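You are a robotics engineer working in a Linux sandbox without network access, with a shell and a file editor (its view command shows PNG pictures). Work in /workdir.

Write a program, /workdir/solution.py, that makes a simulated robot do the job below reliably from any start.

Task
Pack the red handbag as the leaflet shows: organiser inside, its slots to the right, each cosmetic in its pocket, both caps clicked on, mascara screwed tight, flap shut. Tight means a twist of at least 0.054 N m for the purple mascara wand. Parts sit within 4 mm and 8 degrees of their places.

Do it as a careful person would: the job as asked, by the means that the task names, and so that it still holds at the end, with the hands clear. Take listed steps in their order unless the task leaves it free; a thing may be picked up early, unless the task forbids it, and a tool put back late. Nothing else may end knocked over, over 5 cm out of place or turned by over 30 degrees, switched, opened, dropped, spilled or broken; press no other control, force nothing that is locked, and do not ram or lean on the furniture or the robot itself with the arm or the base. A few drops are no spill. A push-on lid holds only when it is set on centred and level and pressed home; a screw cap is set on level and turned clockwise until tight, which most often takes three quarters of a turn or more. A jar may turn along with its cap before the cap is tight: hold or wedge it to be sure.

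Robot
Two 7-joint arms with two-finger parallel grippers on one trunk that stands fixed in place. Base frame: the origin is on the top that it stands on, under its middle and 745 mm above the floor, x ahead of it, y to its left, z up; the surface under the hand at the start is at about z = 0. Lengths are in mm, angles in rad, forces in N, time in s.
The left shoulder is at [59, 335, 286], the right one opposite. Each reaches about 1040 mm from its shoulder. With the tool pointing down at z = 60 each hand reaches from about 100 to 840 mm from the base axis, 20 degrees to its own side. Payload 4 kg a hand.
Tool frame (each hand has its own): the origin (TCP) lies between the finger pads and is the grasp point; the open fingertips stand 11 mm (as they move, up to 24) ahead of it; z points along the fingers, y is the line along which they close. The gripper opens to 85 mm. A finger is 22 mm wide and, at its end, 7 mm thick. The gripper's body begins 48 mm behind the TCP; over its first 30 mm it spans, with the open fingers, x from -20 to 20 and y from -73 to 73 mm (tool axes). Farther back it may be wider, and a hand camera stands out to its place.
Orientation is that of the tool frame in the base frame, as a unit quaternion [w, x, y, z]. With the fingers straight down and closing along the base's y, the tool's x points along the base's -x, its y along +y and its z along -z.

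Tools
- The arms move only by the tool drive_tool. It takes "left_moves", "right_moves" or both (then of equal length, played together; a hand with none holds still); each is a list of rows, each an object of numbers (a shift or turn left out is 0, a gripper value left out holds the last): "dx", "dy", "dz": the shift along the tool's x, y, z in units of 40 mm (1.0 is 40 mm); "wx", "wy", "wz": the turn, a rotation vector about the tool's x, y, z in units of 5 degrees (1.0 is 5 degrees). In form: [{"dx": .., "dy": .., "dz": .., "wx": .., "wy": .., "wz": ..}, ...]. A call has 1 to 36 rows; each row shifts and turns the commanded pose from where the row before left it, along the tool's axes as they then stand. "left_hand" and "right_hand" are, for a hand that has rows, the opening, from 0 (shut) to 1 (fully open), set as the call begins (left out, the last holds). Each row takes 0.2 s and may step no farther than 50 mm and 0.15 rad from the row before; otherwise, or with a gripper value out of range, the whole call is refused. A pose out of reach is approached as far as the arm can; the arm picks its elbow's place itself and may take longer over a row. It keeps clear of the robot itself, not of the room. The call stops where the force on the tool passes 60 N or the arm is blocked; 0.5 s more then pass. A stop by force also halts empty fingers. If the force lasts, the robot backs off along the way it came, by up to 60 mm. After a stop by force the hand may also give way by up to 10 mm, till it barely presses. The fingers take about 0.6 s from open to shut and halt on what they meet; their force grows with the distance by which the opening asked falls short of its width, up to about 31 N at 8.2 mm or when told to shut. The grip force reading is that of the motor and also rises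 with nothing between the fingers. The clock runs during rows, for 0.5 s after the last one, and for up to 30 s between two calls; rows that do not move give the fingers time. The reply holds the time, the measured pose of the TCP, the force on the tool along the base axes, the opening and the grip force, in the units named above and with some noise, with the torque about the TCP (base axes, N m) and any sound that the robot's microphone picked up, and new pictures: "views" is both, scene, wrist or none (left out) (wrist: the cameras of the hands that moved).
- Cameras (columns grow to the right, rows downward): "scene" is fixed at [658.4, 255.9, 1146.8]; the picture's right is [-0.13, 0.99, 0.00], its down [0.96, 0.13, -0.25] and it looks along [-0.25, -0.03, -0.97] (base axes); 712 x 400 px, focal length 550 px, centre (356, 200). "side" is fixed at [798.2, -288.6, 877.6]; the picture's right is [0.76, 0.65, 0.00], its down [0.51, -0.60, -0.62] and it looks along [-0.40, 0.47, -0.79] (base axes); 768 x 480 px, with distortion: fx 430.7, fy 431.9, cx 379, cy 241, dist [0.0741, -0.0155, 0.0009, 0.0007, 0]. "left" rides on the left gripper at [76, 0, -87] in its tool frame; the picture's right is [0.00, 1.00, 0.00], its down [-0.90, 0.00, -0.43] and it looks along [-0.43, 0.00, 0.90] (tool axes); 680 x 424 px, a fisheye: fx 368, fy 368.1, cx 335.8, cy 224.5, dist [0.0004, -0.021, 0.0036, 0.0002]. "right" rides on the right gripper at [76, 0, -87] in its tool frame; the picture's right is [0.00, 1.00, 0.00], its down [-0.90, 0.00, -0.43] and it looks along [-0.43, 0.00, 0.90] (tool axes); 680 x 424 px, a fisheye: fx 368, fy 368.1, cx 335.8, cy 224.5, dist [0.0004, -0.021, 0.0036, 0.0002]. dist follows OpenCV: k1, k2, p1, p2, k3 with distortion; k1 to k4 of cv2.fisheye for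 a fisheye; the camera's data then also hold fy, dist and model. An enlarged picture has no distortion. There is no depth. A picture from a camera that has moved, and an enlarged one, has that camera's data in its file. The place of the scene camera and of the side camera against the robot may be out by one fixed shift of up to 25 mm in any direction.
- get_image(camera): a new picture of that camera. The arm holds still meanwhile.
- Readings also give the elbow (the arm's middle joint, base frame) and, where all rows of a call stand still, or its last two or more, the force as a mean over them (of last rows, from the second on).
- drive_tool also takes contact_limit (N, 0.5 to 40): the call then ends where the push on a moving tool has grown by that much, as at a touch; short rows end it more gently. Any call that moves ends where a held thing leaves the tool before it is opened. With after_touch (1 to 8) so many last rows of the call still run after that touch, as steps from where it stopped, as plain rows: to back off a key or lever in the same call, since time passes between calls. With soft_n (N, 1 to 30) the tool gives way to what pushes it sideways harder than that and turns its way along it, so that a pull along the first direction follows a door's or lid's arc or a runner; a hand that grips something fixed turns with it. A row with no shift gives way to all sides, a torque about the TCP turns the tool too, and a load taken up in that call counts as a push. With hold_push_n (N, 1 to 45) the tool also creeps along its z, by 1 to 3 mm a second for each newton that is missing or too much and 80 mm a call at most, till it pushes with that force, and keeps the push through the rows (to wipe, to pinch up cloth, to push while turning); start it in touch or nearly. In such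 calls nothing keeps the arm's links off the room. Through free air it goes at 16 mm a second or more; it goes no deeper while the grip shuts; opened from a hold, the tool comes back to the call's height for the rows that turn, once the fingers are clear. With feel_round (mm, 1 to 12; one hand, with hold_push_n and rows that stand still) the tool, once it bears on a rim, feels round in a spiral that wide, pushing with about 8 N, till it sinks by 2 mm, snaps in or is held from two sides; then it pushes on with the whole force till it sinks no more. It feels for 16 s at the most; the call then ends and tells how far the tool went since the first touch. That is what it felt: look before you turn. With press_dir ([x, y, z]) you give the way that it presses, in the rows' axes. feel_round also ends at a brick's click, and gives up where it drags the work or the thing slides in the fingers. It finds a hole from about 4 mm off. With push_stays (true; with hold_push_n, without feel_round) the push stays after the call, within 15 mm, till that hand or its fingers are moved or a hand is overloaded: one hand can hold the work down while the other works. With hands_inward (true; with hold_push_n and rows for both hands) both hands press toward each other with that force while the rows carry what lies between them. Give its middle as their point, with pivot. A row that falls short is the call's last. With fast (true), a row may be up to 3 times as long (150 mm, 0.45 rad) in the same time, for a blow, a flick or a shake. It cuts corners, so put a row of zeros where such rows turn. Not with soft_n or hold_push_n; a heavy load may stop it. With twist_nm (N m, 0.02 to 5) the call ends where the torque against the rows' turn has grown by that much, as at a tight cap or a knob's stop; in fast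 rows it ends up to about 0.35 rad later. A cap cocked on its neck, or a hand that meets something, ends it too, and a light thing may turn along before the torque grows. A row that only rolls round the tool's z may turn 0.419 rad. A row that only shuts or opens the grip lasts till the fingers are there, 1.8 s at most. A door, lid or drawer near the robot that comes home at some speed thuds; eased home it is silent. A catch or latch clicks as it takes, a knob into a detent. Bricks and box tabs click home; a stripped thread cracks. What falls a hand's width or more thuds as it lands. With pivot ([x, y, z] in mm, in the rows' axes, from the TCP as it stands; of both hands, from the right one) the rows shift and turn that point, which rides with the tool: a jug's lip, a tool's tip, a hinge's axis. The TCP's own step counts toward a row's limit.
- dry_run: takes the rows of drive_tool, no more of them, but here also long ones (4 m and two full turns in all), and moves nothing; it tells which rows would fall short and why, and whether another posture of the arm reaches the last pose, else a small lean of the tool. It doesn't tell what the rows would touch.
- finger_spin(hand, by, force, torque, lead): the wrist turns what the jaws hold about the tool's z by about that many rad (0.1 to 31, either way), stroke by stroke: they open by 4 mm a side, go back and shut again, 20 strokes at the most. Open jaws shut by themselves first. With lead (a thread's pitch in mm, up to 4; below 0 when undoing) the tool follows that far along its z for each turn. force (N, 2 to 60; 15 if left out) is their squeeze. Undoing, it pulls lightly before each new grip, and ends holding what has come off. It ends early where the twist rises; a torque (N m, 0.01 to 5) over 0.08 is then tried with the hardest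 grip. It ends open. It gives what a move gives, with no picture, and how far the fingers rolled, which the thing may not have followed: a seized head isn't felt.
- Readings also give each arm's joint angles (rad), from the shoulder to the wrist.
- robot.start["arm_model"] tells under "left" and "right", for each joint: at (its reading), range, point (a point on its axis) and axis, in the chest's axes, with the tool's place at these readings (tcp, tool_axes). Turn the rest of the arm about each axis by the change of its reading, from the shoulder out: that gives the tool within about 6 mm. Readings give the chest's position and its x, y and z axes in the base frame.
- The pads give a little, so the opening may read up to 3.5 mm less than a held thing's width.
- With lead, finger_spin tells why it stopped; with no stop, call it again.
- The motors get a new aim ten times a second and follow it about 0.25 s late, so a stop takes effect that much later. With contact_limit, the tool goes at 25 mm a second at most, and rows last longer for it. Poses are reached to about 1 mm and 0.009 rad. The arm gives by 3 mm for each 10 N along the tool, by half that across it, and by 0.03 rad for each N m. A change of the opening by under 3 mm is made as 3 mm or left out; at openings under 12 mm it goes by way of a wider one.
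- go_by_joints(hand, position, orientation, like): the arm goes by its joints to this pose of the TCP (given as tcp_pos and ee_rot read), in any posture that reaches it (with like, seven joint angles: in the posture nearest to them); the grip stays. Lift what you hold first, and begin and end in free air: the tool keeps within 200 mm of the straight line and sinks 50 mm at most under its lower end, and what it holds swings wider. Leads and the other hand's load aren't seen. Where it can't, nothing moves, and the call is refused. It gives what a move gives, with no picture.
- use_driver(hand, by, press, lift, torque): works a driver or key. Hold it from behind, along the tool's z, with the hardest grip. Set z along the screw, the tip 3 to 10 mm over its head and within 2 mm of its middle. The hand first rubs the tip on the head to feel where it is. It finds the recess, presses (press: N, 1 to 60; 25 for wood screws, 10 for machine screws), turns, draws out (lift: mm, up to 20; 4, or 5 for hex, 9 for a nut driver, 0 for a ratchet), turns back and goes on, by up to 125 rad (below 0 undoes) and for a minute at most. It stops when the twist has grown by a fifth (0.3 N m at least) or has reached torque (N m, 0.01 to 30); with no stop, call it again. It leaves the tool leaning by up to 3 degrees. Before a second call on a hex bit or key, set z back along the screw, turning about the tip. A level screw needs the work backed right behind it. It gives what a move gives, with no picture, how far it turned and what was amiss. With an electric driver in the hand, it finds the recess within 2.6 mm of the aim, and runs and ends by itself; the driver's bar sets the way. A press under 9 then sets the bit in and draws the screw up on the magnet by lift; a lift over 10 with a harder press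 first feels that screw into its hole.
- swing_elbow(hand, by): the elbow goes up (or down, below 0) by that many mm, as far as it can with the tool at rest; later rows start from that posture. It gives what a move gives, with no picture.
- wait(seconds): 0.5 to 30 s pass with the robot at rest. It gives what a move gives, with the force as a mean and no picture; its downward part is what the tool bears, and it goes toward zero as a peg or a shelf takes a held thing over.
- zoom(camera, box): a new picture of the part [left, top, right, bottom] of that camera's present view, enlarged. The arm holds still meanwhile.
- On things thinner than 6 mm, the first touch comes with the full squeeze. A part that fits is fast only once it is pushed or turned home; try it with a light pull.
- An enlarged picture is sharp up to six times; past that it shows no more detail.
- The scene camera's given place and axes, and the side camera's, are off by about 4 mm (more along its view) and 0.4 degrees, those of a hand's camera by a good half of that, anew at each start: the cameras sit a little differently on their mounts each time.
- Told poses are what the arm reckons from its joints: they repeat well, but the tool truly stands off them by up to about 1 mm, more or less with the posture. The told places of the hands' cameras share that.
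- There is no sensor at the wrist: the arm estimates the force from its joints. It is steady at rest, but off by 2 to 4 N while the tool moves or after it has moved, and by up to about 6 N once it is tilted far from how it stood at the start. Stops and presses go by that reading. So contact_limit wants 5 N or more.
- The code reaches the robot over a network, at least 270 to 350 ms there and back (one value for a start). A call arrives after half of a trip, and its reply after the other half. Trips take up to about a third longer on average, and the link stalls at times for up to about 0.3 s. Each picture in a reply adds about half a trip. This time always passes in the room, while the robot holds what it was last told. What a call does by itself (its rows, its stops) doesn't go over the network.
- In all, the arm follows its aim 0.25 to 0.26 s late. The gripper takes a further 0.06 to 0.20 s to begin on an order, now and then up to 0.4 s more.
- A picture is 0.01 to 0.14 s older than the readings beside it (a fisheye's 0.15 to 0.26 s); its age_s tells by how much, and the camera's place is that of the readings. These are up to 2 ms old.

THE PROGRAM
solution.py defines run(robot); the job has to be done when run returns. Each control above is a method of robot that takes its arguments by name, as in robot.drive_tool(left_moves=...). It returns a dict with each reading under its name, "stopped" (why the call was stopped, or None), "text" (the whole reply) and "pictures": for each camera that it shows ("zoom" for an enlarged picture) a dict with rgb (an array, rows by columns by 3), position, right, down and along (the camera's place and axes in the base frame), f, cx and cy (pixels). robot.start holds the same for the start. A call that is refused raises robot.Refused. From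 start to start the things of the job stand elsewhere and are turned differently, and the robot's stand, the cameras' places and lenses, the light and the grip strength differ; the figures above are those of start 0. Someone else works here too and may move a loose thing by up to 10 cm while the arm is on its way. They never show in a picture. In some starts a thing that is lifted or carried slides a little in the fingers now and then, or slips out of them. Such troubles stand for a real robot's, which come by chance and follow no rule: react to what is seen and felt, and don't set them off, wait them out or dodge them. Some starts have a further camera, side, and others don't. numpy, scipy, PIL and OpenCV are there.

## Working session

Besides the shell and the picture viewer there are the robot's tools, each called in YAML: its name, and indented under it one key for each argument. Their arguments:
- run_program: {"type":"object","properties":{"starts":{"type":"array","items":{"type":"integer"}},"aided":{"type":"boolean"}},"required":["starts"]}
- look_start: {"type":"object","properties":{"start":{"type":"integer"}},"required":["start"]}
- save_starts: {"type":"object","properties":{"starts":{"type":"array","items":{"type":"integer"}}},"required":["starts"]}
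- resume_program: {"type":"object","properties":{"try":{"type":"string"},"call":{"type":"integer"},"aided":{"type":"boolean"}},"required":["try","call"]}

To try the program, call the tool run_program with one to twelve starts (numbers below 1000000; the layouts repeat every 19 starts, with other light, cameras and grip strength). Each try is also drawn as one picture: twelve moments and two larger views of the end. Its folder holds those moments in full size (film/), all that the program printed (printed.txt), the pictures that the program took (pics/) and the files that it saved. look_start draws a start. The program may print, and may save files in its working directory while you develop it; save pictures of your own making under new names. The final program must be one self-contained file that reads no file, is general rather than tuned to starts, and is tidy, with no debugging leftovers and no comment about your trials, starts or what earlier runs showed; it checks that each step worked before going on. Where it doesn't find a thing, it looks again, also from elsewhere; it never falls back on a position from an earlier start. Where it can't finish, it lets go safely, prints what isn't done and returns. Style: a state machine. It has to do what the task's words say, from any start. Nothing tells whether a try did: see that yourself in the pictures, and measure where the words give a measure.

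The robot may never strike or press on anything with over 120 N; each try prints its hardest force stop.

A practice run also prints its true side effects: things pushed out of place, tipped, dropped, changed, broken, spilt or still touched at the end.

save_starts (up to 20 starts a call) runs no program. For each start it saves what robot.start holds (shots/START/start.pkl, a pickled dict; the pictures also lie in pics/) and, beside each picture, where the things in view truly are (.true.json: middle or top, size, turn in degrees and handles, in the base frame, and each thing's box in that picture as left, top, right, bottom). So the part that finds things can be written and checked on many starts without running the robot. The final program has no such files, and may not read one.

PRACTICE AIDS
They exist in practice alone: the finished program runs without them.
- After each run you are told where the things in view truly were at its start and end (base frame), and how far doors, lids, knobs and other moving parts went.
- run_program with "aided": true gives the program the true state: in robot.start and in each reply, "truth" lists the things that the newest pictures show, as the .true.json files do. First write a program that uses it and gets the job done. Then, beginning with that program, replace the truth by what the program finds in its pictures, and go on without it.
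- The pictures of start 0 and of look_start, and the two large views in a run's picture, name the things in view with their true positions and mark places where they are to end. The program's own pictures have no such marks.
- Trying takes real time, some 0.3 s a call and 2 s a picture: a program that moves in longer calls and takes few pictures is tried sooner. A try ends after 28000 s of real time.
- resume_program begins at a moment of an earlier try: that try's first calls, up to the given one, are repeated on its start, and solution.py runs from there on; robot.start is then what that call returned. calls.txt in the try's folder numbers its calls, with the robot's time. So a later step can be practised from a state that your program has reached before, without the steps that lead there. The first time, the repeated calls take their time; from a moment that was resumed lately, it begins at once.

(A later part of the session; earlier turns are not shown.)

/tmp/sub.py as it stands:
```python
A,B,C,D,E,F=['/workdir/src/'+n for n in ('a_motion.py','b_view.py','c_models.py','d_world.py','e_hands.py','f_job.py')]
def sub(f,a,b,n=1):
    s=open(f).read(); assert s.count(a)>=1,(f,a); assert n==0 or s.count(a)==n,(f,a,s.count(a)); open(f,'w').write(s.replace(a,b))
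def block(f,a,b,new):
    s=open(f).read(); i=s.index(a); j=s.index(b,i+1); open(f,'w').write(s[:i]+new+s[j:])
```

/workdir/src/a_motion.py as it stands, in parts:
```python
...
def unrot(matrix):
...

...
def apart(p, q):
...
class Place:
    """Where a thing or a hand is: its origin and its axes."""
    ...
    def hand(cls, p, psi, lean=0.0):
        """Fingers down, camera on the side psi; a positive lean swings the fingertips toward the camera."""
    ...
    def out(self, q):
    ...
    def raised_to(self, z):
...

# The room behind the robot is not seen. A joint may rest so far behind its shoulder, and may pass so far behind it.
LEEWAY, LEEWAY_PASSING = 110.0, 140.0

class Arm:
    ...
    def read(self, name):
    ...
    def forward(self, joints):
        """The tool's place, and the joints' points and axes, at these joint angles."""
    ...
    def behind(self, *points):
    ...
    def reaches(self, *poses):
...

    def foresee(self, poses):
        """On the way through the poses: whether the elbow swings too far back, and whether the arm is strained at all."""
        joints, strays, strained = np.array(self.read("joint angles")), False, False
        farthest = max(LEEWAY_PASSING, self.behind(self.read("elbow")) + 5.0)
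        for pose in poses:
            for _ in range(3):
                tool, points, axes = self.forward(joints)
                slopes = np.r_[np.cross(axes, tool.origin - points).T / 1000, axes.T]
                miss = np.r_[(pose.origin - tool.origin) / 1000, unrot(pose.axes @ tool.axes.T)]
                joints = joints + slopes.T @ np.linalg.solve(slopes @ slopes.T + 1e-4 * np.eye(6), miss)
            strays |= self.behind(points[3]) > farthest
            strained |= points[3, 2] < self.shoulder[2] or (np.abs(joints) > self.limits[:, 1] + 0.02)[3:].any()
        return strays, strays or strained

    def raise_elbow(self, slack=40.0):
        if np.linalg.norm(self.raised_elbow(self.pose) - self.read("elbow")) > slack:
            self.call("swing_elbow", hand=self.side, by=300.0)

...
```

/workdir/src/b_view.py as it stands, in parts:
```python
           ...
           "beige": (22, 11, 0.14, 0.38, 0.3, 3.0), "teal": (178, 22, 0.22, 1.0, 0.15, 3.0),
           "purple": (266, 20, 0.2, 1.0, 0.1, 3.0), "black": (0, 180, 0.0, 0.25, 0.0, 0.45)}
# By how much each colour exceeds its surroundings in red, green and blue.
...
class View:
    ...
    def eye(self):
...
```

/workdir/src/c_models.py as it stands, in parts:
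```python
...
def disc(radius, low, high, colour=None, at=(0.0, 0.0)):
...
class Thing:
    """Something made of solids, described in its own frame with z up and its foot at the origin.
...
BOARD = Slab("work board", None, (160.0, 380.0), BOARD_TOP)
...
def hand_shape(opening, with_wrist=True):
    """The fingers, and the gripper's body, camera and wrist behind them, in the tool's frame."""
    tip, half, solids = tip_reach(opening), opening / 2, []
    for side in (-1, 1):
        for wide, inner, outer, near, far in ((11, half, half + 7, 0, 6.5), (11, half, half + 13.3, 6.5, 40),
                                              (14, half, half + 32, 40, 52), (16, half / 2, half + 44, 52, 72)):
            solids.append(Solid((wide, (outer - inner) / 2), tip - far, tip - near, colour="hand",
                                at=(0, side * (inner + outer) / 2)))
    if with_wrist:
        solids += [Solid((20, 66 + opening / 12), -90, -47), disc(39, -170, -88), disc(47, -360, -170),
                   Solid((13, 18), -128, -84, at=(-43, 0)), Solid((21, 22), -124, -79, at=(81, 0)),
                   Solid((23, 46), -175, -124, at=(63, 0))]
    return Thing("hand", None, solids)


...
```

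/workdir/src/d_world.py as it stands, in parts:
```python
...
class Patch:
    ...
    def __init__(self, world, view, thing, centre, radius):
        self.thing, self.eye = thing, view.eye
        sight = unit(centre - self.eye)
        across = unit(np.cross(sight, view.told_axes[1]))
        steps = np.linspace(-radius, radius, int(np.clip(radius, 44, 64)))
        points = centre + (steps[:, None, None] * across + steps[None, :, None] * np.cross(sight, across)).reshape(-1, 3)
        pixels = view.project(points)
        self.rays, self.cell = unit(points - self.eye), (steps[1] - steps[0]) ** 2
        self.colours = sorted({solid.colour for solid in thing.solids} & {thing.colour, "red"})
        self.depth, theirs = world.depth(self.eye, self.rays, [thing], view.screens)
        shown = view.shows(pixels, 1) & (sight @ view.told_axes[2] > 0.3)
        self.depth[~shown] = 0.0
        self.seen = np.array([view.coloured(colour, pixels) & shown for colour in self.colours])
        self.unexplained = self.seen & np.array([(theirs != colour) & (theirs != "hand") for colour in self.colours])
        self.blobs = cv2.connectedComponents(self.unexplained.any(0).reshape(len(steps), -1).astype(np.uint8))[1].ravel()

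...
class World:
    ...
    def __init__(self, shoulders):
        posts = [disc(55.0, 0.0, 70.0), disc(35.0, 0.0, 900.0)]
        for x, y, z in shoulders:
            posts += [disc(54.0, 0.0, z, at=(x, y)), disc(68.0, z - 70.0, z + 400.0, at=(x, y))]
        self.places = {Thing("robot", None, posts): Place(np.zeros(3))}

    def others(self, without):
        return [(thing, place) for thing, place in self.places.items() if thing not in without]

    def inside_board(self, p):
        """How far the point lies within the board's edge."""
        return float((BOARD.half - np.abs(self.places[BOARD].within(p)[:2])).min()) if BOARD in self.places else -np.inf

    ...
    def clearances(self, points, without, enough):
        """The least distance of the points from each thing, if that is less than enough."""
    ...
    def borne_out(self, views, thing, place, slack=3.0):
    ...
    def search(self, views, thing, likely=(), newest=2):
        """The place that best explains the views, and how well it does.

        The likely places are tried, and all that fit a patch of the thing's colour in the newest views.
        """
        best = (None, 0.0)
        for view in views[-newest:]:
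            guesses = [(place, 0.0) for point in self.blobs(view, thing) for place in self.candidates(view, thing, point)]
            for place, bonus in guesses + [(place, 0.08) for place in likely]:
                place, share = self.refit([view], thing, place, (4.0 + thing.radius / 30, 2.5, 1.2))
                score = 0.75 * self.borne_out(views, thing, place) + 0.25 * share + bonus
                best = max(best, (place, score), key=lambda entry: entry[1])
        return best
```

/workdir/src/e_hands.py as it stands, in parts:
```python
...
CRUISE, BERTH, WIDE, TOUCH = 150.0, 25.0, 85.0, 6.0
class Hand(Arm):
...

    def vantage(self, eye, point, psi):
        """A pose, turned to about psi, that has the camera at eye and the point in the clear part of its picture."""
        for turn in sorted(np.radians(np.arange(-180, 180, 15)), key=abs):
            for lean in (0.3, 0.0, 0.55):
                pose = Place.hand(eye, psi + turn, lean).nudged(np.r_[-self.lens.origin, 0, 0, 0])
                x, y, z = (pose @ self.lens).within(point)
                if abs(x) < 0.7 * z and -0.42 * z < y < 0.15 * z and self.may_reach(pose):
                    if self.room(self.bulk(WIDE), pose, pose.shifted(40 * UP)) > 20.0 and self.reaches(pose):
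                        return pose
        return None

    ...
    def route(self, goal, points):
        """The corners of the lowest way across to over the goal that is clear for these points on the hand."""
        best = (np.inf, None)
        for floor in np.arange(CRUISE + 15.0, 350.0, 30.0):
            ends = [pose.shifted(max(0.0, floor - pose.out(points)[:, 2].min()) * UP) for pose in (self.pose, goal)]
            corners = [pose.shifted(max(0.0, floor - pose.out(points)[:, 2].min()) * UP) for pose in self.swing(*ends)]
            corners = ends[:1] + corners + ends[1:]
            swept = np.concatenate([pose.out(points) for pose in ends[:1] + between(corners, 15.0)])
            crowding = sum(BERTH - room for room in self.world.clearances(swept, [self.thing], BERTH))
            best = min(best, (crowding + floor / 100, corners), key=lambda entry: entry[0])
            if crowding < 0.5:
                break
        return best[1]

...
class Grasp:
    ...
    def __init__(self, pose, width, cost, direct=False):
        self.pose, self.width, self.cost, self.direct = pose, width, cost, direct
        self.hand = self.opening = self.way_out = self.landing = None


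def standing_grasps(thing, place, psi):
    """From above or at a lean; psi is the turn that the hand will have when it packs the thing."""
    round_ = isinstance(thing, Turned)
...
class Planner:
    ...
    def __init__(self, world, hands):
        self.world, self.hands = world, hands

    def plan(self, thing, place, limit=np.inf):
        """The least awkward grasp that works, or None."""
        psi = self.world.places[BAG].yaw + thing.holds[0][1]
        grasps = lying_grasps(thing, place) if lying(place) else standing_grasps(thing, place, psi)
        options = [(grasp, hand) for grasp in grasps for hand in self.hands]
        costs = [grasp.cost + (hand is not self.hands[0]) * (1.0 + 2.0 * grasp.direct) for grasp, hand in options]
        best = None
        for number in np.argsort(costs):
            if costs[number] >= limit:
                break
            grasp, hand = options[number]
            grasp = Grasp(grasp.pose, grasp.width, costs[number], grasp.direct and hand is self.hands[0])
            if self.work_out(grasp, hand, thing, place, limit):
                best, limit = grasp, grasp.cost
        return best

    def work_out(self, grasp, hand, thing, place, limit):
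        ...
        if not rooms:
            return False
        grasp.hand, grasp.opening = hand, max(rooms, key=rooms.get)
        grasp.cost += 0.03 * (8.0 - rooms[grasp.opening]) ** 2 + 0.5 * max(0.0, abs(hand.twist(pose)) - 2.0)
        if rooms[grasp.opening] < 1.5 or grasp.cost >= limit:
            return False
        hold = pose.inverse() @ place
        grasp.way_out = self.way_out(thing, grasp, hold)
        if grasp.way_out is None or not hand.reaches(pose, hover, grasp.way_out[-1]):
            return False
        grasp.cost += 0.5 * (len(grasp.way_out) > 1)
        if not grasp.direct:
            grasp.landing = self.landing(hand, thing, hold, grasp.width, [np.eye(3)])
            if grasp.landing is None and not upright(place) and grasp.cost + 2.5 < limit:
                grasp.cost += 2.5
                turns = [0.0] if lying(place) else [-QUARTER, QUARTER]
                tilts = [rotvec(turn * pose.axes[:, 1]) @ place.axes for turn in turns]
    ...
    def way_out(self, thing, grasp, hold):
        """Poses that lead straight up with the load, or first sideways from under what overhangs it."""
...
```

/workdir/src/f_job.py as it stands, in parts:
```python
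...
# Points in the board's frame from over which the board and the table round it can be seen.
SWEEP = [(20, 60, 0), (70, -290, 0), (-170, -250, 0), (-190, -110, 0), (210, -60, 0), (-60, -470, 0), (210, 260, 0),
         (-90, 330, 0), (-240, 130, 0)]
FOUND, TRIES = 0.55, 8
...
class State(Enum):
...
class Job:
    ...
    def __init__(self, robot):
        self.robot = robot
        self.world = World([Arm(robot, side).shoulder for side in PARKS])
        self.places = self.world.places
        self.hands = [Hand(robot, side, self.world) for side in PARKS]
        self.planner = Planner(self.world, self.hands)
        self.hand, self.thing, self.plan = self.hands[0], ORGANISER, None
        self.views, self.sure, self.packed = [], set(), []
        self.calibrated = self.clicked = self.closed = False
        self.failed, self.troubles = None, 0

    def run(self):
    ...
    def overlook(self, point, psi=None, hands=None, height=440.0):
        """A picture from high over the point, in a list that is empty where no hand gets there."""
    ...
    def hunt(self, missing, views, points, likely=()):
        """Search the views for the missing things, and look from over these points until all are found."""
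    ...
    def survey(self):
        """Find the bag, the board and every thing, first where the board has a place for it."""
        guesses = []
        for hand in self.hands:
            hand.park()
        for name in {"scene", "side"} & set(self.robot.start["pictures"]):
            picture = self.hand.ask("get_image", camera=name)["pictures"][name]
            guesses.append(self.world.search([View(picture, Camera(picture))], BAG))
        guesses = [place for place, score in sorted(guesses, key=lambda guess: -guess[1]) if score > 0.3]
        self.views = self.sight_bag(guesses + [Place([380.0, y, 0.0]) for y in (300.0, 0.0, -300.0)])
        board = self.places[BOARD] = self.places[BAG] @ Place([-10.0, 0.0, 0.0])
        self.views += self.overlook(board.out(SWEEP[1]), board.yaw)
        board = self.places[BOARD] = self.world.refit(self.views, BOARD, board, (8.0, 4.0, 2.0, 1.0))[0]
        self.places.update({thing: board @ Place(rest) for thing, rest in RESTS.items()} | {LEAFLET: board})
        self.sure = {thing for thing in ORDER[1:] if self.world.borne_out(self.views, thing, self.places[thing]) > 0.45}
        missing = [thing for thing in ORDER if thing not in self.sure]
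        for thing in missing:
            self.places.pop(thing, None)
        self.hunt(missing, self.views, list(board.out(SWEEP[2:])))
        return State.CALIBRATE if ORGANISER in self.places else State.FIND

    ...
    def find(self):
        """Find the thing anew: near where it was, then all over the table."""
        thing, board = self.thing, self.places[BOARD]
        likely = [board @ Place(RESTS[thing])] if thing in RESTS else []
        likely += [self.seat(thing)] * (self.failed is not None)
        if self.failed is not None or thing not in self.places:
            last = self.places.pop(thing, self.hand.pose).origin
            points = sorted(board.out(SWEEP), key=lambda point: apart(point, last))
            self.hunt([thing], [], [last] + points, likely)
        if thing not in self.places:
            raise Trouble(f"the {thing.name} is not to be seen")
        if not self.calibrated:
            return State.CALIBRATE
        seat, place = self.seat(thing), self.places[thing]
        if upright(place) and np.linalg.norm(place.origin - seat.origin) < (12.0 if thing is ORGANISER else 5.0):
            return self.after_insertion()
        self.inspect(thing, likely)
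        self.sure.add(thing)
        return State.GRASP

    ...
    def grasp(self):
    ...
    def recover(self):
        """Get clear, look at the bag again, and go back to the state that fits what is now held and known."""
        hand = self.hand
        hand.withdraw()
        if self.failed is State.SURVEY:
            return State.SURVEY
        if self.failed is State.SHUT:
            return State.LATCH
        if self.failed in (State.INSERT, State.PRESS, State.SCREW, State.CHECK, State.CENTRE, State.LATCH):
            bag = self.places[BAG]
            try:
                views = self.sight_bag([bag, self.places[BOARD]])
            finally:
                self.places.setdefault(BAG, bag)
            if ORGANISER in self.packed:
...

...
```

```bash
cd /workdir && cat > /tmp/e2.py <<'E'
exec(open('/tmp/sub.py').read())
sub(B,'"black": (0, 180, 0.0, 0.25, 0.0, 0.45)','"black": (0, 180, 0.0, 0.25, 0.0, 0.56)')
sub(C,'colour="hand",','colour="robot",')
sub(D,'(theirs != "hand")','(theirs != "robot")',0)
block(D,"        posts = [disc(55.0","    def others",'''        posts = [disc(55.0, 0.0, 70.0, "robot"), disc(35.0, 0.0, 900.0, "robot")]
        for x, y, z in shoulders:
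            posts += [disc(54.0, 0.0, z, "robot", (x, y)), disc(68.0, z - 70.0, z + 400.0, "robot", (x, y))]
        self.trunk = Thing("robot", None, posts)
        self.places = {self.trunk: Place(np.zeros(3))}

''')
sub(D,"if BOARD in self.places else -np.inf","if BOARD in self.places else -100.0")
sub(D,'''                score = 0.75 * self.borne_out(views, thing, place) + 0.25 * share + bonus
''','''                remote = max(0.0, -self.inside_board(place.origin) - 150.0) / 800.0
                score = 0.75 * self.borne_out(views, thing, place) + 0.25 * share + bonus - remote
''')
# elbow
sub(A,'''# The room behind the robot is not seen. A joint may rest so far behind its shoulder, and may pass so far behind it.
LEEWAY, LEEWAY_PASSING = 110.0, 140.0''','''# The room behind the robot is not seen. So far behind its shoulder a joint may rest, may pass, and may ever come.
LEEWAY, LEEWAY_PASSING, LEEWAY_UTMOST = 110.0, 140.0, 170.0''')
block(A,"    def foresee(","    def raise_elbow",'''    def foresee(self, poses):
        """On the way through the poses: whether the elbow swings too far back, and whether the arm is strained at all."""
        joints, back, cramped = np.array(self.read("joint angles")), -np.inf, False
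        for pose in poses:
            for _ in range(3):
                tool, points, axes = self.forward(joints)
                slopes = np.r_[np.cross(axes, tool.origin - points).T / 1000, axes.T]
                miss = np.r_[(pose.origin - tool.origin) / 1000, unrot(pose.axes @ tool.axes.T)]
                joints = joints + slopes.T @ np.linalg.solve(slopes @ slopes.T + 1e-4 * np.eye(6), miss)
            if self.behind(points[3]) > self.behind(self.read("elbow")) + 5.0:
                back = max(back, self.behind(points[3]))
            cramped |= points[3, 2] < self.shoulder[2] or (np.abs(joints) > self.limits[:, 1] + 0.02)[3:].any()
        return back > LEEWAY_UTMOST, back > LEEWAY_PASSING or cramped

''')
sub(E,"self.world.clearances(swept, [self.thing], BERTH))","self.world.clearances(swept, [self.thing, self.world.trunk], BERTH))")
sub(E,"    def vantage(self",'''    def can_visit(self, pose):
        return self.reaches(pose, pose.raised_to(max(pose.origin[2], CRUISE + 45.0)))

    def vantage(self''')
sub(E,"> 20.0 and self.reaches(pose):","> 20.0 and self.can_visit(pose):")
sub(E,"not hand.reaches(pose, hover, grasp.way_out[-1]):","not (hand.reaches(pose, grasp.way_out[-1]) and hand.can_visit(hover)):")
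sub(E,"        self.world, self.hands = world, hands\n","        self.world, self.hands, self.failures = world, hands, []\n")
sub(E,'''        costs = [grasp.cost + (hand is not self.hands[0]) * (1.0 + 2.0 * grasp.direct) for grasp, hand in options]
''','''        costs = [grasp.cost + (hand is not self.hands[0]) * (1.0 + 2.0 * grasp.direct)
                 + 0.7 * sum(other.resembles(grasp, hand) for other in self.failures) for grasp, hand in options]
''')
sub(E,'''        self.hand = self.opening = self.way_out = self.landing = None
''','''        self.hand = self.opening = self.way_out = self.landing = None

    def resembles(self, other, hand):
        return hand is self.hand and (self.pose.axes * other.pose.axes).sum(0).min() > np.cos(0.2)
''')
sub(F,'''SWEEP = [(20, 60, 0), (70, -290, 0), (-170, -250, 0), (-190, -110, 0), (210, -60, 0), (-60, -470, 0), (210, 260, 0),
         (-90, 330, 0), (-240, 130, 0)]''','''SWEEP = [(10, 260, 0), (70, -290, 0), (-170, -250, 0), (-190, -110, 0), (210, -60, 0), (-60, -470, 0), (210, 260, 0),
         (20, 30, 0), (-90, 400, 0), (-240, 130, 0)]''')
sub(F,"        self.views += self.overlook(board.out(SWEEP[1]), board.yaw)\n","        for point in board.out(SWEEP[:2]):\n            self.views += self.overlook(point, board.yaw)\n")
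sub(F,'''            self.hunt([thing], [], [last] + points, likely)''','''            homes = [place.origin for place in likely if apart(place.origin, last) > 100.0]
            self.hunt([thing], [], [last] + homes + points, likely)''')
sub(F,"        self.failed, self.troubles = None, 0\n        self.thing = next","        self.failed, self.troubles, self.planner.failures = None, 0, []\n        self.thing = next")
sub(F,'''        if self.failed is State.SHUT:
            return State.LATCH
''','''        if self.failed is State.SHUT:
            return State.LATCH
        if self.failed is State.GRASP and self.plan:
            self.planner.failures.append(self.plan)
''')
E
python3 /tmp/e2.py; grep -n '"hand"' src/*.py; (python3 /tmp/p1.py 0 2 3 4 5 6 7 9 10 > /tmp/o1.txt 2>&1 & python3 /tmp/p1.py 11 12 13 14 15 16 18 > /tmp/o2.txt 2>&1; wait); cat /tmp/o1.txt /tmp/o2.txt | sed 's/ direct False//; s/  */ /g; s/landing.*\]//' | grep -v "^[0-9]* 1 " | cut -c1-150
```

```text
src/c_models.py:204:    return Thing("hand", None, solids)
0 0 lipstick cap [ 463. -108. 9.5] LY -6 -> left cost 5.17 psi -96 axis [ 0. 0. -1.] open 56 w 42 out 1  LY 34 9.6s
0 0 lipstick cap [ 463. -108. 9.5] LY 174 -> left cost 5.17 psi -96 axis [ 0. 0. -1.] open 56 w 42 out 1  LY -146 9.6s
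2 0 lipstick cap [481. -76. 9.5] LY -2 -> left cost 5.48 psi -92 axis [ 0. 0. -1.] open 56 w 42 out 1  LY 39 4.6s
2 0 lipstick cap [481. -76. 9.5] LY 178 -> left cost 5.48 psi -92 axis [ 0. 0. -1.] open 56 w 42 out 1  LY -141 6.7s
4 0 lipstick [546. 50. 9.5] LY -3 -> right cost 4.22 psi -3 axis [-0.24 0.34 -0.91] open 33 w 19 out 1  -162.0 10.4s
4 0 lipstick [546. 50. 9.5] LY 177 -> left cost 4.80 psi -3 axis [ 0.47 -0.02 -0.88] open 33 w 19 out 1  LY 175 13.9s
4 0 lipstick cap [530. -73. 9.5] LY 107 -> left cost 2.00 psi -73 axis [ 0.21 -0.68 -0.71] open 33 w 19 out 1  -142.0 0.9s
4 0 lipstick cap [530. -73. 9.5] LY -73 -> left cost 2.87 psi -73 axis [ 0.08 0.3 -0.95] open 33 w 19 out 1  18.0 8.1s
5 0 perfume [138. 142. 11.5] LY 168 -> right cost 3.30 psi 168 axis [ 0.46 -0.1 -0.88] open 37 w 23 out 1  -159.0 0.8s
5 0 perfume [138. 142. 11.5] LY -12 -> left cost 2.87 psi -12 axis [-0.22 0.22 -0.95] open 37 w 23 out 1  21.0 1.8s
7 0 lipstick cap [ 467. -111. 9.5] LY -5 -> right cost 4.10 psi -5 axis [-0.45 0.19 -0.87] open 27 w 19 out 1  -162.0 10.4s
7 0 lipstick cap [ 467. -111. 9.5] LY 175 -> left cost 3.41 psi 175 axis [ 0.29 0.31 -0.91] open 33 w 19 out 1  38.0 9.2s
9 0 lipstick cap [454. -90. 9.5] LY 2 -> left cost 5.24 psi -88 axis [ 0. 0. -1.] open 56 w 42 out 1  LY 21 6.3s
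9 0 lipstick cap [454. -90. 9.5] LY -178 -> left cost 5.24 psi -88 axis [ 0. 0. -1.] open 56 w 42 out 1  LY -159 8.8s
10 0 perfume [300. 313. 40.] 100.0 -> left cost 2.61 psi -91 axis [-0.01 -0.5 -0.87] open 37 w 23 out 1  -106.0 1.2s
12 0 lipstick cap [528. -66. 9.5] LY -90 -> left cost 5.03 psi 0 axis [ 0. 0. -1.] open 56 w 42 out 1  LY -150 7.8s
12 0 lipstick cap [528. -66. 9.5] LY 90 -> left cost 5.03 psi 0 axis [ 0. 0. -1.] open 56 w 42 out 1  LY 30 6.6s
13 0 lipstick cap [525. -61. 9.5] LY -88 -> left cost 5.28 psi 2 axis [ 0. 0. -1.] open 56 w 42 out 1  LY -148 8.2s
13 0 lipstick cap [525. -61. 9.5] LY 92 -> left cost 5.28 psi 2 axis [ 0. 0. -1.] open 56 w 42 out 1  LY 32 6.0s
15 0 perfume [105. 89. 11.5] LY -16 -> left cost 2.01 psi 164 axis [-0.68 0.19 -0.71] open 37 w 23 out 1  -158.0 0.6s
15 0 perfume [105. 89. 11.5] LY 164 -> right cost 3.30 psi 164 axis [ 0.45 -0.13 -0.88] open 37 w 23 out 1  -158.0 9.8s
16 0 lipstick cap [ 420. -101. 9.5] LY -1 -> left cost 5.39 psi -91 axis [ 0. 0. -1.] open 56 w 42 out 1  LY 38 4.7s
16 0 lipstick cap [ 420. -101. 9.5] LY 179 -> left cost 5.39 psi -91 axis [ 0. 0. -1.] open 56 w 42 out 1  LY -142 6.8s
18 0 perfume [145. 258. 11.5] LY 2 -> right cost 7.48 psi -178 axis [-0.01 0.34 -0.94] open 37 w 23 out 3  LY -58 1.2s
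18 0 perfume [145. 258. 11.5] LY -178 -> right cost 4.22 psi -178 axis [ 0.25 0.34 -0.91] open 37 w 23 out 1  -140.0 0.6s
18 0 lipstick cap [528. -51. 9.5] LY 90 -> left cost 5.03 psi 0 axis [ 0. 0. -1.] open 56 w 42 out 1  LY 30 6.2s
18 0 lipstick cap [528. -51. 9.5] LY -90 -> left cost 5.03 psi -0 axis [ 0. 0. -1.] open 56 w 42 out 1  LY -150 7.8s
```

run_program:
  starts: [35,36,66,61,45,56,48,43,34,46]
  aided: true

```text
start 35: the program ran to its end; ended at 474 s after 245 calls; force stops 0; side effects: none; picture: runs/037_start35/film.png
truly, at the start (base frame, mm): red handbag middle [355.0, 291.0, 80.0], turned 89.0 degrees; beige organiser middle [244.0, 36.0, 72.0], turned 89.0 degrees; gold lipstick middle [494.0, -106.0, 36.0], turned -125.0 degrees; purple mascara middle [364.0, 31.0, 41.0], turned 89.0 degrees; teal perfume spray middle [514.0, 154.0, 40.0], turned 125.0 degrees; orange serum bottle middle [419.0, 490.0, 69.0], turned 89.0 degrees; pink highlighter carton middle [310.0, 512.0, 46.0], turned 89.0 degrees; black blusher compact middle [311.0, 592.0, 40.0], turned 89.0 degrees; gold lipstick cap middle [420.0, -101.0, 10.0], turned 124.0 degrees; purple mascara wand middle [444.0, 29.0, 70.0], turned 89.0 degrees; teal perfume cap middle [446.0, 99.0, 35.0], turned 89.0 degrees; red handbag flap middle [245.0, 294.0, 163.0], turned to 172.0 degrees (shut 0.0, open 172.0); steel wand stand middle [444.0, 29.0, 49.0], turned 89.0 degrees; white work board middle [345.0, 292.0, 11.0], turned 89.0 degrees
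truly, at the end (base frame, mm): red handbag middle [353.0, 291.0, 80.0], turned 91.0 degrees; beige organiser middle [354.0, 289.0, 78.0], turned 90.0 degrees; gold lipstick middle [354.0, 194.0, 71.0], turned -97.0 degrees; purple mascara middle [355.0, 226.0, 66.0], turned 129.0 degrees; teal perfume spray middle [354.0, 257.0, 75.0], turned 123.0 degrees; orange serum bottle middle [419.0, 490.0, 69.0], turned 89.0 degrees; pink highlighter carton middle [310.0, 512.0, 46.0], turned 89.0 degrees; black blusher compact middle [311.0, 592.0, 40.0], turned 89.0 degrees; gold lipstick cap middle [420.0, -101.0, 10.0], turned 124.0 degrees; purple mascara wand middle [444.0, 29.0, 70.0], turned 89.0 degrees; teal perfume cap middle [354.0, 257.0, 109.0], turned 90.0 degrees; red handbag flap middle [243.0, 290.0, 163.0], turned to 172.0 degrees (shut 0.0, open 172.0); handbag leaflet middle [-11.0, 672.0, 133.0], turned 97.0 degrees
truly, parts that move: red handbag flap turns from 0 (shut) to 172 (open) degrees: 172 at the start, 172 to 172 on the way, 172 at the end
press: the perfume cap has not clicked on
press: the perfume cap has not clicked on
press: the perfume cap has not clicked on
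press: the perfume cap has not clicked on
press: the perfume cap has not clicked on
press: the perfume cap has not clicked on
press: the perfume cap has not clicked on
press: the perfume cap has not clicked on
Not done: perfume cap, lipstick cap, mascara wand, blusher compact, highlighter carton, serum, flap.

start 36: the program ran to its end; ended at 625 s after 326 calls; force stops 0; side effects: none; picture: runs/037_start36/film.png
truly, at the start (base frame, mm): red handbag middle [348.0, 287.0, 80.0], turned 89.0 degrees; beige organiser middle [240.0, 30.0, 72.0], turned 89.0 degrees; gold lipstick middle [359.0, -43.0, 46.0], turned 89.0 degrees; purple mascara middle [360.0, 27.0, 41.0], turned 89.0 degrees; teal perfume spray middle [361.0, 97.0, 50.0], turned 89.0 degrees; orange serum bottle middle [411.0, 486.0, 69.0], turned 89.0 degrees; pink highlighter carton middle [301.0, 507.0, 46.0], turned 89.0 degrees; black blusher compact middle [302.0, 587.0, 40.0], turned 89.0 degrees; gold lipstick cap middle [439.0, -44.0, 31.0], turned 89.0 degrees; purple mascara wand middle [440.0, 26.0, 70.0], turned 89.0 degrees; teal perfume cap middle [441.0, 96.0, 35.0], turned 89.0 degrees; steel wand stand middle [440.0, 26.0, 49.0], turned 89.0 degrees; red handbag flap middle [238.0, 288.0, 163.0], turned to 172.0 degrees (shut 0.0, open 172.0); white work board middle [338.0, 287.0, 11.0], turned 89.0 degrees
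truly, at the end (base frame, mm): red handbag middle [349.0, 287.0, 80.0], turned 89.0 degrees; beige organiser middle [350.0, 286.0, 78.0], turned 89.0 degrees; gold lipstick middle [349.0, 189.0, 71.0], turned 123.0 degrees; purple mascara middle [350.0, 222.0, 66.0], turned -9.0 degrees; teal perfume spray middle [350.0, 254.0, 75.0], turned 89.0 degrees; orange serum bottle middle [350.0, 319.0, 82.0], turned 89.0 degrees; pink highlighter carton middle [352.0, 354.0, 71.0], turned 89.0 degrees; black blusher compact middle [352.0, 387.0, 65.0], turned 89.0 degrees; gold lipstick cap middle [349.0, 189.0, 90.0], turned 120.0 degrees; purple mascara wand middle [350.0, 222.0, 91.0], turned -49.0 degrees; teal perfume cap middle [350.0, 254.0, 108.0], turned 89.0 degrees; red handbag flap middle [370.0, 287.0, 126.0], turned to -0.0 degrees (shut 0.0, open 172.0); handbag leaflet middle [-29.0, 639.0, 133.0], turned 99.0 degrees
truly, parts that move: red handbag flap turns from 0 (shut) to 172 (open) degrees: 172 at the start, -0 to 172 on the way, -0 at the end
The handbag is packed and shut.

start 66: the program ran to its end; ended at 768 s after 380 calls; force stops 0; side effects: none; picture: runs/037_start66/film.png
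truly, at the start (base frame, mm): red handbag middle [313.0, 305.0, 80.0], turned 89.0 degrees; beige organiser middle [201.0, 49.0, 72.0], turned 89.0 degrees; gold lipstick middle [320.0, -25.0, 46.0], turned 89.0 degrees; purple mascara middle [321.0, 45.0, 41.0], turned 89.0 degrees; teal perfume spray middle [323.0, 115.0, 50.0], turned 89.0 degrees; orange serum bottle middle [374.0, 504.0, 69.0], turned 89.0 degrees; pink highlighter carton middle [265.0, 526.0, 46.0], turned 89.0 degrees; black blusher compact middle [266.0, 606.0, 40.0], turned 89.0 degrees; gold lipstick cap middle [454.0, -90.0, 9.0], turned -81.0 degrees; purple mascara wand middle [401.0, 43.0, 70.0], turned 89.0 degrees; teal perfume cap middle [403.0, 113.0, 35.0], turned 89.0 degrees; red handbag flap middle [203.0, 308.0, 163.0], turned to 172.0 degrees (shut 0.0, open 172.0); white work board middle [301.0, 305.0, 11.0], turned 89.0 degrees
truly, at the end (base frame, mm): red handbag middle [314.0, 305.0, 80.0], turned 88.0 degrees; beige organiser middle [314.0, 305.0, 78.0], turned 88.0 degrees; gold lipstick middle [312.0, 209.0, 71.0], turned 122.0 degrees; purple mascara middle [313.0, 242.0, 66.0], turned -15.0 degrees; teal perfume spray middle [314.0, 275.0, 75.0], turned 88.0 degrees; orange serum bottle middle [315.0, 338.0, 82.0], turned 89.0 degrees; pink highlighter carton middle [317.0, 374.0, 71.0], turned 88.0 degrees; black blusher compact middle [318.0, 406.0, 65.0], turned 87.0 degrees; gold lipstick cap middle [312.0, 209.0, 90.0], turned -14.0 degrees; purple mascara wand middle [313.0, 242.0, 91.0], turned -52.0 degrees; teal perfume cap middle [314.0, 275.0, 108.0], turned 89.0 degrees; red handbag flap middle [335.0, 304.0, 126.0], turned to -0.0 degrees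 (shut 0.0, open 172.0)
truly, parts that move: red handbag flap turns from 0 (shut) to 172 (open) degrees: 172 at the start, -0 to 172 on the way, -0 at the end
The handbag is packed and shut.

start 61: the program ran to its end; ended at 784 s after 383 calls; force stops 0; side effects: none; picture: runs/037_start61/film.png
truly, at the start (base frame, mm): red handbag middle [343.0, 327.0, 80.0], turned 88.0 degrees; beige organiser middle [230.0, 73.0, 72.0], turned 88.0 degrees; gold lipstick middle [546.0, 50.0, 9.0], turned 87.0 degrees; purple mascara middle [350.0, 67.0, 41.0], turned 88.0 degrees; teal perfume spray middle [352.0, 137.0, 50.0], turned 88.0 degrees; orange serum bottle middle [410.0, 525.0, 69.0], turned 88.0 degrees; pink highlighter carton middle [301.0, 549.0, 46.0], turned 88.0 degrees; black blusher compact middle [303.0, 629.0, 40.0], turned 88.0 degrees; gold lipstick cap middle [530.0, -73.0, 10.0], turned -127.0 degrees; purple mascara wand middle [430.0, 64.0, 70.0], turned 88.0 degrees; teal perfume cap middle [432.0, 134.0, 35.0], turned 88.0 degrees; red handbag flap middle [233.0, 331.0, 163.0], turned to 172.0 degrees (shut 0.0, open 172.0); steel wand stand middle [430.0, 64.0, 49.0], turned 88.0 degrees; white work board middle [333.0, 328.0, 11.0], turned 88.0 degrees
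truly, at the end (base frame, mm): red handbag middle [344.0, 328.0, 80.0], turned 88.0 degrees; beige organiser middle [345.0, 328.0, 78.0], turned 88.0 degrees; gold lipstick middle [343.0, 231.0, 71.0], turned -34.0 degrees; purple mascara middle [343.0, 264.0, 66.0], turned -40.0 degrees; teal perfume spray middle [344.0, 296.0, 75.0], turned 87.0 degrees; orange serum bottle middle [347.0, 361.0, 82.0], turned 89.0 degrees; pink highlighter carton middle [348.0, 396.0, 71.0], turned 89.0 degrees; black blusher compact middle [348.0, 429.0, 65.0], turned 89.0 degrees; gold lipstick cap middle [343.0, 231.0, 90.0], turned -21.0 degrees; purple mascara wand middle [343.0, 264.0, 91.0], turned -53.0 degrees; teal perfume cap middle [344.0, 296.0, 108.0], turned 89.0 degrees; red handbag flap middle [365.0, 327.0, 126.0], turned to -0.0 degrees (shut 0.0, open 172.0)
truly, parts that move: red handbag flap turns from 0 (shut) to 172 (open) degrees: 172 at the start, -0 to 172 on the way, -0 at the end
The handbag is packed and shut.

start 45: the program ran to its end; ended at 722 s after 366 calls; force stops 0; side effects: none; picture: runs/037_start45/film.png
truly, at the start (base frame, mm): red handbag middle [355.0, 301.0, 80.0], turned 88.0 degrees; beige organiser middle [239.0, 47.0, 72.0], turned 88.0 degrees; gold lipstick middle [516.0, 202.0, 36.0], turned 77.0 degrees; purple mascara middle [359.0, 41.0, 41.0], turned 88.0 degrees; teal perfume spray middle [362.0, 110.0, 50.0], turned 88.0 degrees; orange serum bottle middle [423.0, 498.0, 69.0], turned 88.0 degrees; pink highlighter carton middle [314.0, 523.0, 46.0], turned 88.0 degrees; black blusher compact middle [317.0, 603.0, 40.0], turned 88.0 degrees; gold lipstick cap middle [467.0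, -111.0, 10.0], turned -64.0 degrees; purple mascara wand middle [439.0, 37.0, 70.0], turned 88.0 degrees; teal perfume cap middle [442.0, 107.0, 35.0], turned 88.0 degrees; steel wand stand middle [439.0, 37.0, 49.0], turned 88.0 degrees; red handbag flap middle [245.0, 305.0, 163.0], turned to 172.0 degrees (shut 0.0, open 172.0); white work board middle [345.0, 301.0, 11.0], turned 88.0 degrees
truly, at the end (base frame, mm): red handbag middle [356.0, 301.0, 80.0], turned 88.0 degrees; beige organiser middle [357.0, 301.0, 78.0], turned 88.0 degrees; gold lipstick middle [353.0, 205.0, 71.0], turned 77.0 degrees; purple mascara middle [354.0, 238.0, 66.0], turned 0.0 degrees; teal perfume spray middle [356.0, 271.0, 75.0], turned 88.0 degrees; orange serum bottle middle [358.0, 334.0, 82.0], turned 87.0 degrees; pink highlighter carton middle [360.0, 370.0, 71.0], turned 88.0 degrees; black blusher compact middle [361.0, 402.0, 65.0], turned 87.0 degrees; gold lipstick cap middle [353.0, 205.0, 90.0], turned 134.0 degrees; purple mascara wand middle [354.0, 238.0, 91.0], turned -12.0 degrees; teal perfume cap middle [356.0, 271.0, 108.0], turned 88.0 degrees; red handbag flap middle [376.0, 300.0, 126.0], turned to -0.0 degrees (shut 0.0, open 172.0); handbag leaflet middle [-5.0, 634.0, 133.0], turned 74.0 degrees
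truly, parts that move: red handbag flap turns from 0 (shut) to 172 (open) degrees: 172 at the start, -0 to 172 on the way, -0 at the end
The handbag is packed and shut.

start 56: the program ran to its end; ended at 135 s after 54 calls; force stops 0; side effects: none; picture: runs/037_start56/film.png
truly, at the start (base frame, mm): red handbag middle [360.0, 290.0, 80.0], turned 90.0 degrees; beige organiser middle [255.0, 32.0, 72.0], turned 90.0 degrees; gold lipstick middle [473.0, -105.0, 36.0], turned -103.0 degrees; purple mascara middle [375.0, 30.0, 41.0], turned 90.0 degrees; teal perfume spray middle [145.0, 258.0, 11.0], turned -88.0 degrees; orange serum bottle middle [420.0, 490.0, 69.0], turned 90.0 degrees; pink highlighter carton middle [310.0, 510.0, 46.0], turned 90.0 degrees; black blusher compact middle [310.0, 590.0, 40.0], turned 90.0 degrees; gold lipstick cap middle [528.0, -51.0, 10.0], turned -160.0 degrees; purple mascara wand middle [455.0, 30.0, 70.0], turned 90.0 degrees; teal perfume cap middle [455.0, 100.0, 35.0], turned 90.0 degrees; red handbag flap middle [250.0, 290.0, 163.0], turned to 172.0 degrees (shut 0.0, open 172.0); steel wand stand middle [455.0, 30.0, 49.0], turned 90.0 degrees; white work board middle [350.0, 290.0, 11.0], turned 90.0 degrees
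truly, at the end (base frame, mm): red handbag middle [360.0, 290.0, 80.0], turned 90.0 degrees; beige organiser middle [255.0, 32.0, 72.0], turned 90.0 degrees; gold lipstick middle [473.0, -105.0, 36.0], turned -103.0 degrees; purple mascara middle [375.0, 30.0, 41.0], turned 90.0 degrees; teal perfume spray middle [145.0, 258.0, 11.0], turned -88.0 degrees; orange serum bottle middle [420.0, 490.0, 69.0], turned 90.0 degrees; pink highlighter carton middle [310.0, 510.0, 46.0], turned 90.0 degrees; black blusher compact middle [310.0, 590.0, 40.0], turned 90.0 degrees; gold lipstick cap middle [528.0, -51.0, 10.0], turned -160.0 degrees; purple mascara wand middle [455.0, 30.0, 70.0], turned 90.0 degrees; teal perfume cap middle [455.0, 100.0, 35.0], turned 90.0 degrees; red handbag flap middle [250.0, 290.0, 163.0], turned to 172.0 degrees (shut 0.0, open 172.0); handbag leaflet middle [29.0, 620.0, 133.0], turned 82.0 degrees
truly, parts that move: red handbag flap turns from 0 (shut) to 172 (open) degrees: 172 at the start, 172 to 172 on the way, 172 at the end
grasp: no hand can get at the organiser
grasp: no hand can get at the organiser
grasp: no hand can get at the organiser
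grasp: no hand can get at the organiser
grasp: no hand can get at the organiser
grasp: no hand can get at the organiser
grasp: no hand can get at the organiser
grasp: no hand can get at the organiser
Not done: organiser, perfume, mascara, lipstick, perfume cap, lipstick cap, mascara wand, blusher compact, highlighter carton, serum, flap.

start 48: the program ran to its end; ended at 489 s after 241 calls; force stops 0; side effects: none; picture: runs/037_start48/film.png
truly, at the start (base frame, mm): red handbag middle [437.0, 191.0, 80.0], turned 44.0 degrees; beige organiser middle [178.0, 87.0, 72.0], turned 44.0 degrees; gold lipstick middle [210.0, -49.0, 46.0], turned 44.0 degrees; purple mascara middle [260.0, -1.0, 41.0], turned 44.0 degrees; teal perfume spray middle [300.0, 313.0, 40.0], turned -170.0 degrees; orange serum bottle middle [622.0, 287.0, 69.0], turned 44.0 degrees; pink highlighter carton middle [560.0, 380.0, 46.0], turned 44.0 degrees; black blusher compact middle [617.0, 435.0, 40.0], turned 44.0 degrees; gold lipstick cap middle [265.0, -107.0, 31.0], turned 44.0 degrees; purple mascara wand middle [316.0, -58.0, 70.0], turned 44.0 degrees; teal perfume cap middle [366.0, -10.0, 35.0], turned 44.0 degrees; red handbag flap middle [360.0, 270.0, 163.0], turned to 172.0 degrees (shut 0.0, open 172.0); white work board middle [430.0, 198.0, 11.0], turned 44.0 degrees; steel wand stand middle [316.0, -58.0, 49.0], turned 44.0 degrees; handbag leaflet middle [289.0, 597.0, 133.0], turned 50.0 degrees
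truly, at the end (base frame, mm): red handbag middle [437.0, 191.0, 80.0], turned 44.0 degrees; beige organiser middle [438.0, 189.0, 78.0], turned 44.0 degrees; gold lipstick middle [370.0, 121.0, 71.0], turned 44.0 degrees; purple mascara middle [393.0, 145.0, 66.0], turned 44.0 degrees; teal perfume spray middle [417.0, 166.0, 75.0], turned -11.0 degrees; orange serum bottle middle [622.0, 287.0, 69.0], turned 44.0 degrees; pink highlighter carton middle [560.0, 380.0, 46.0], turned 44.0 degrees; black blusher compact middle [617.0, 435.0, 40.0], turned 44.0 degrees; gold lipstick cap middle [265.0, -107.0, 31.0], turned 44.0 degrees; purple mascara wand middle [316.0, -58.0, 70.0], turned 44.0 degrees; teal perfume cap middle [417.0, 166.0, 108.0], turned 43.0 degrees; handbag leaflet middle [289.0, 597.0, 133.0], turned 50.0 degrees; red handbag flap middle [360.0, 270.0, 163.0], turned to 172.0 degrees (shut 0.0, open 172.0)
truly, parts that move: red handbag flap turns from 0 (shut) to 172 (open) degrees: 172 at the start, 172 to 172 on the way, 172 at the end
press: the top of the perfume cap is not felt where it should be
press: the top of the perfume cap is not felt where it should be
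press: the top of the perfume cap is not felt where it should be
press: the top of the perfume cap is not felt where it should be
press: the top of the perfume cap is not felt where it should be
press: the top of the perfume cap is not felt where it should be
press: the top of the perfume cap is not felt where it should be
press: the top of the perfume cap is not felt where it should be
Not done: perfume cap, lipstick cap, mascara wand, blusher compact, highlighter carton, serum, flap.

start 43: the program ran to its end; ended at 780 s after 381 calls; force stops 0; side effects: none; picture: runs/037_start43/film.png
truly, at the start (base frame, mm): red handbag middle [368.0, 296.0, 80.0], turned 91.0 degrees; beige organiser middle [270.0, 36.0, 72.0], turned 91.0 degrees; gold lipstick middle [192.0, 40.0, 36.0], turned -35.0 degrees; purple mascara middle [390.0, 37.0, 41.0], turned 91.0 degrees; teal perfume spray middle [138.0, 142.0, 11.0], turned 78.0 degrees; orange serum bottle middle [423.0, 498.0, 69.0], turned 91.0 degrees; pink highlighter carton middle [312.0, 515.0, 46.0], turned 91.0 degrees; black blusher compact middle [310.0, 595.0, 40.0], turned 91.0 degrees; gold lipstick cap middle [472.0, -31.0, 31.0], turned 91.0 degrees; purple mascara wand middle [470.0, 39.0, 70.0], turned 91.0 degrees; teal perfume cap middle [468.0, 109.0, 35.0], turned 91.0 degrees; steel wand stand middle [470.0, 39.0, 49.0], turned 91.0 degrees; red handbag flap middle [258.0, 293.0, 163.0], turned to 172.0 degrees (shut 0.0, open 172.0); white work board middle [358.0, 296.0, 11.0], turned 91.0 degrees
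truly, at the end (base frame, mm): red handbag middle [369.0, 296.0, 80.0], turned 91.0 degrees; beige organiser middle [369.0, 296.0, 78.0], turned 91.0 degrees; gold lipstick middle [371.0, 199.0, 71.0], turned 15.0 degrees; purple mascara middle [371.0, 232.0, 66.0], turned 114.0 degrees; teal perfume spray middle [371.0, 264.0, 75.0], turned -10.0 degrees; orange serum bottle middle [369.0, 329.0, 82.0], turned 92.0 degrees; pink highlighter carton middle [369.0, 365.0, 71.0], turned 91.0 degrees; black blusher compact middle [368.0, 397.0, 65.0], turned 93.0 degrees; gold lipstick cap middle [371.0, 199.0, 90.0], turned 121.0 degrees; purple mascara wand middle [371.0, 232.0, 91.0], turned 75.0 degrees; teal perfume cap middle [371.0, 264.0, 108.0], turned 91.0 degrees; red handbag flap middle [389.0, 297.0, 126.0], turned to -0.0 degrees (shut 0.0, open 172.0); handbag leaflet middle [-3.0, 679.0, 133.0], turned 97.0 degrees
truly, parts that move: red handbag flap turns from 0 (shut) to 172 (open) degrees: 172 at the start, -0 to 172 on the way, -0 at the end
grasp: the organiser is no longer where it was
The handbag is packed and shut.

start 34: the program ran to its end; ended at 800 s after 378 calls; force stops 0; side effects: none; picture: runs/037_start34/film.png
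truly, at the start (base frame, mm): red handbag middle [315.0, 307.0, 80.0], turned 92.0 degrees; beige organiser middle [218.0, 45.0, 72.0], turned 92.0 degrees; gold lipstick middle [340.0, -23.0, 46.0], turned 92.0 degrees; purple mascara middle [338.0, 47.0, 41.0], turned 92.0 degrees; teal perfume spray middle [105.0, 89.0, 11.0], turned -106.0 degrees; orange serum bottle middle [369.0, 508.0, 69.0], turned 92.0 degrees; pink highlighter carton middle [258.0, 525.0, 46.0], turned 92.0 degrees; black blusher compact middle [256.0, 605.0, 40.0], turned 92.0 degrees; gold lipstick cap middle [420.0, -20.0, 31.0], turned 92.0 degrees; purple mascara wand middle [418.0, 50.0, 70.0], turned 92.0 degrees; teal perfume cap middle [416.0, 120.0, 35.0], turned 92.0 degrees; red handbag flap middle [205.0, 303.0, 163.0], turned to 172.0 degrees (shut 0.0, open 172.0); white work board middle [305.0, 306.0, 11.0], turned 92.0 degrees
truly, at the end (base frame, mm): red handbag middle [316.0, 307.0, 80.0], turned 91.0 degrees; beige organiser middle [317.0, 306.0, 78.0], turned 91.0 degrees; gold lipstick middle [320.0, 209.0, 71.0], turned 125.0 degrees; purple mascara middle [319.0, 242.0, 66.0], turned -12.0 degrees; teal perfume spray middle [319.0, 275.0, 75.0], turned 171.0 degrees; orange serum bottle middle [316.0, 339.0, 82.0], turned 92.0 degrees; pink highlighter carton middle [316.0, 375.0, 71.0], turned 92.0 degrees; black blusher compact middle [314.0, 407.0, 65.0], turned 92.0 degrees; gold lipstick cap middle [320.0, 209.0, 90.0], turned 122.0 degrees; purple mascara wand middle [319.0, 242.0, 91.0], turned -50.0 degrees; teal perfume cap middle [319.0, 275.0, 108.0], turned 92.0 degrees; red handbag flap middle [337.0, 307.0, 126.0], turned to -0.0 degrees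 (shut 0.0, open 172.0)
truly, parts that move: red handbag flap turns from 0 (shut) to 172 (open) degrees: 172 at the start, -0 to 172 on the way, -0 at the end
grasp: the organiser is no longer where it was
The handbag is packed and shut.

start 46: the program ran to its end; ended at 636 s after 330 calls; force stops 0; side effects: none; picture: runs/037_start46/film.png
truly, at the start (base frame, mm): red handbag middle [343.0, 310.0, 80.0], turned 86.0 degrees; beige organiser middle [221.0, 59.0, 72.0], turned 86.0 degrees; gold lipstick middle [336.0, -21.0, 46.0], turned 86.0 degrees; purple mascara middle [340.0, 49.0, 41.0], turned 86.0 degrees; teal perfume spray middle [345.0, 119.0, 50.0], turned 86.0 degrees; orange serum bottle middle [417.0, 505.0, 69.0], turned 86.0 degrees; pink highlighter carton middle [308.0, 533.0, 46.0], turned 86.0 degrees; black blusher compact middle [314.0, 612.0, 40.0], turned 86.0 degrees; gold lipstick cap middle [415.0, -26.0, 31.0], turned 86.0 degrees; purple mascara wand middle [420.0, 44.0, 70.0], turned 86.0 degrees; teal perfume cap middle [425.0, 114.0, 35.0], turned 86.0 degrees; steel wand stand middle [420.0, 44.0, 49.0], turned 86.0 degrees; red handbag flap middle [233.0, 317.0, 163.0], turned to 172.0 degrees (shut 0.0, open 172.0); white work board middle [333.0, 310.0, 11.0], turned 86.0 degrees
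truly, at the end (base frame, mm): red handbag middle [344.0, 310.0, 80.0], turned 86.0 degrees; beige organiser middle [345.0, 309.0, 78.0], turned 86.0 degrees; gold lipstick middle [338.0, 213.0, 71.0], turned 119.0 degrees; purple mascara middle [341.0, 245.0, 66.0], turned -41.0 degrees; teal perfume spray middle [344.0, 279.0, 75.0], turned 86.0 degrees; orange serum bottle middle [348.0, 342.0, 82.0], turned 86.0 degrees; pink highlighter carton middle [351.0, 378.0, 71.0], turned 86.0 degrees; black blusher compact middle [352.0, 409.0, 65.0], turned 86.0 degrees; gold lipstick cap middle [338.0, 213.0, 90.0], turned 101.0 degrees; purple mascara wand middle [341.0, 245.0, 91.0], turned -54.0 degrees; teal perfume cap middle [344.0, 279.0, 108.0], turned 86.0 degrees; red handbag flap middle [365.0, 308.0, 126.0], turned to -0.0 degrees (shut 0.0, open 172.0); handbag leaflet middle [-21.0, 662.0, 133.0], turned 91.0 degrees
truly, parts that move: red handbag flap turns from 0 (shut) to 172 (open) degrees: 172 at the start, -0 to 172 on the way, -0 at the end
The handbag is packed and shut.
```

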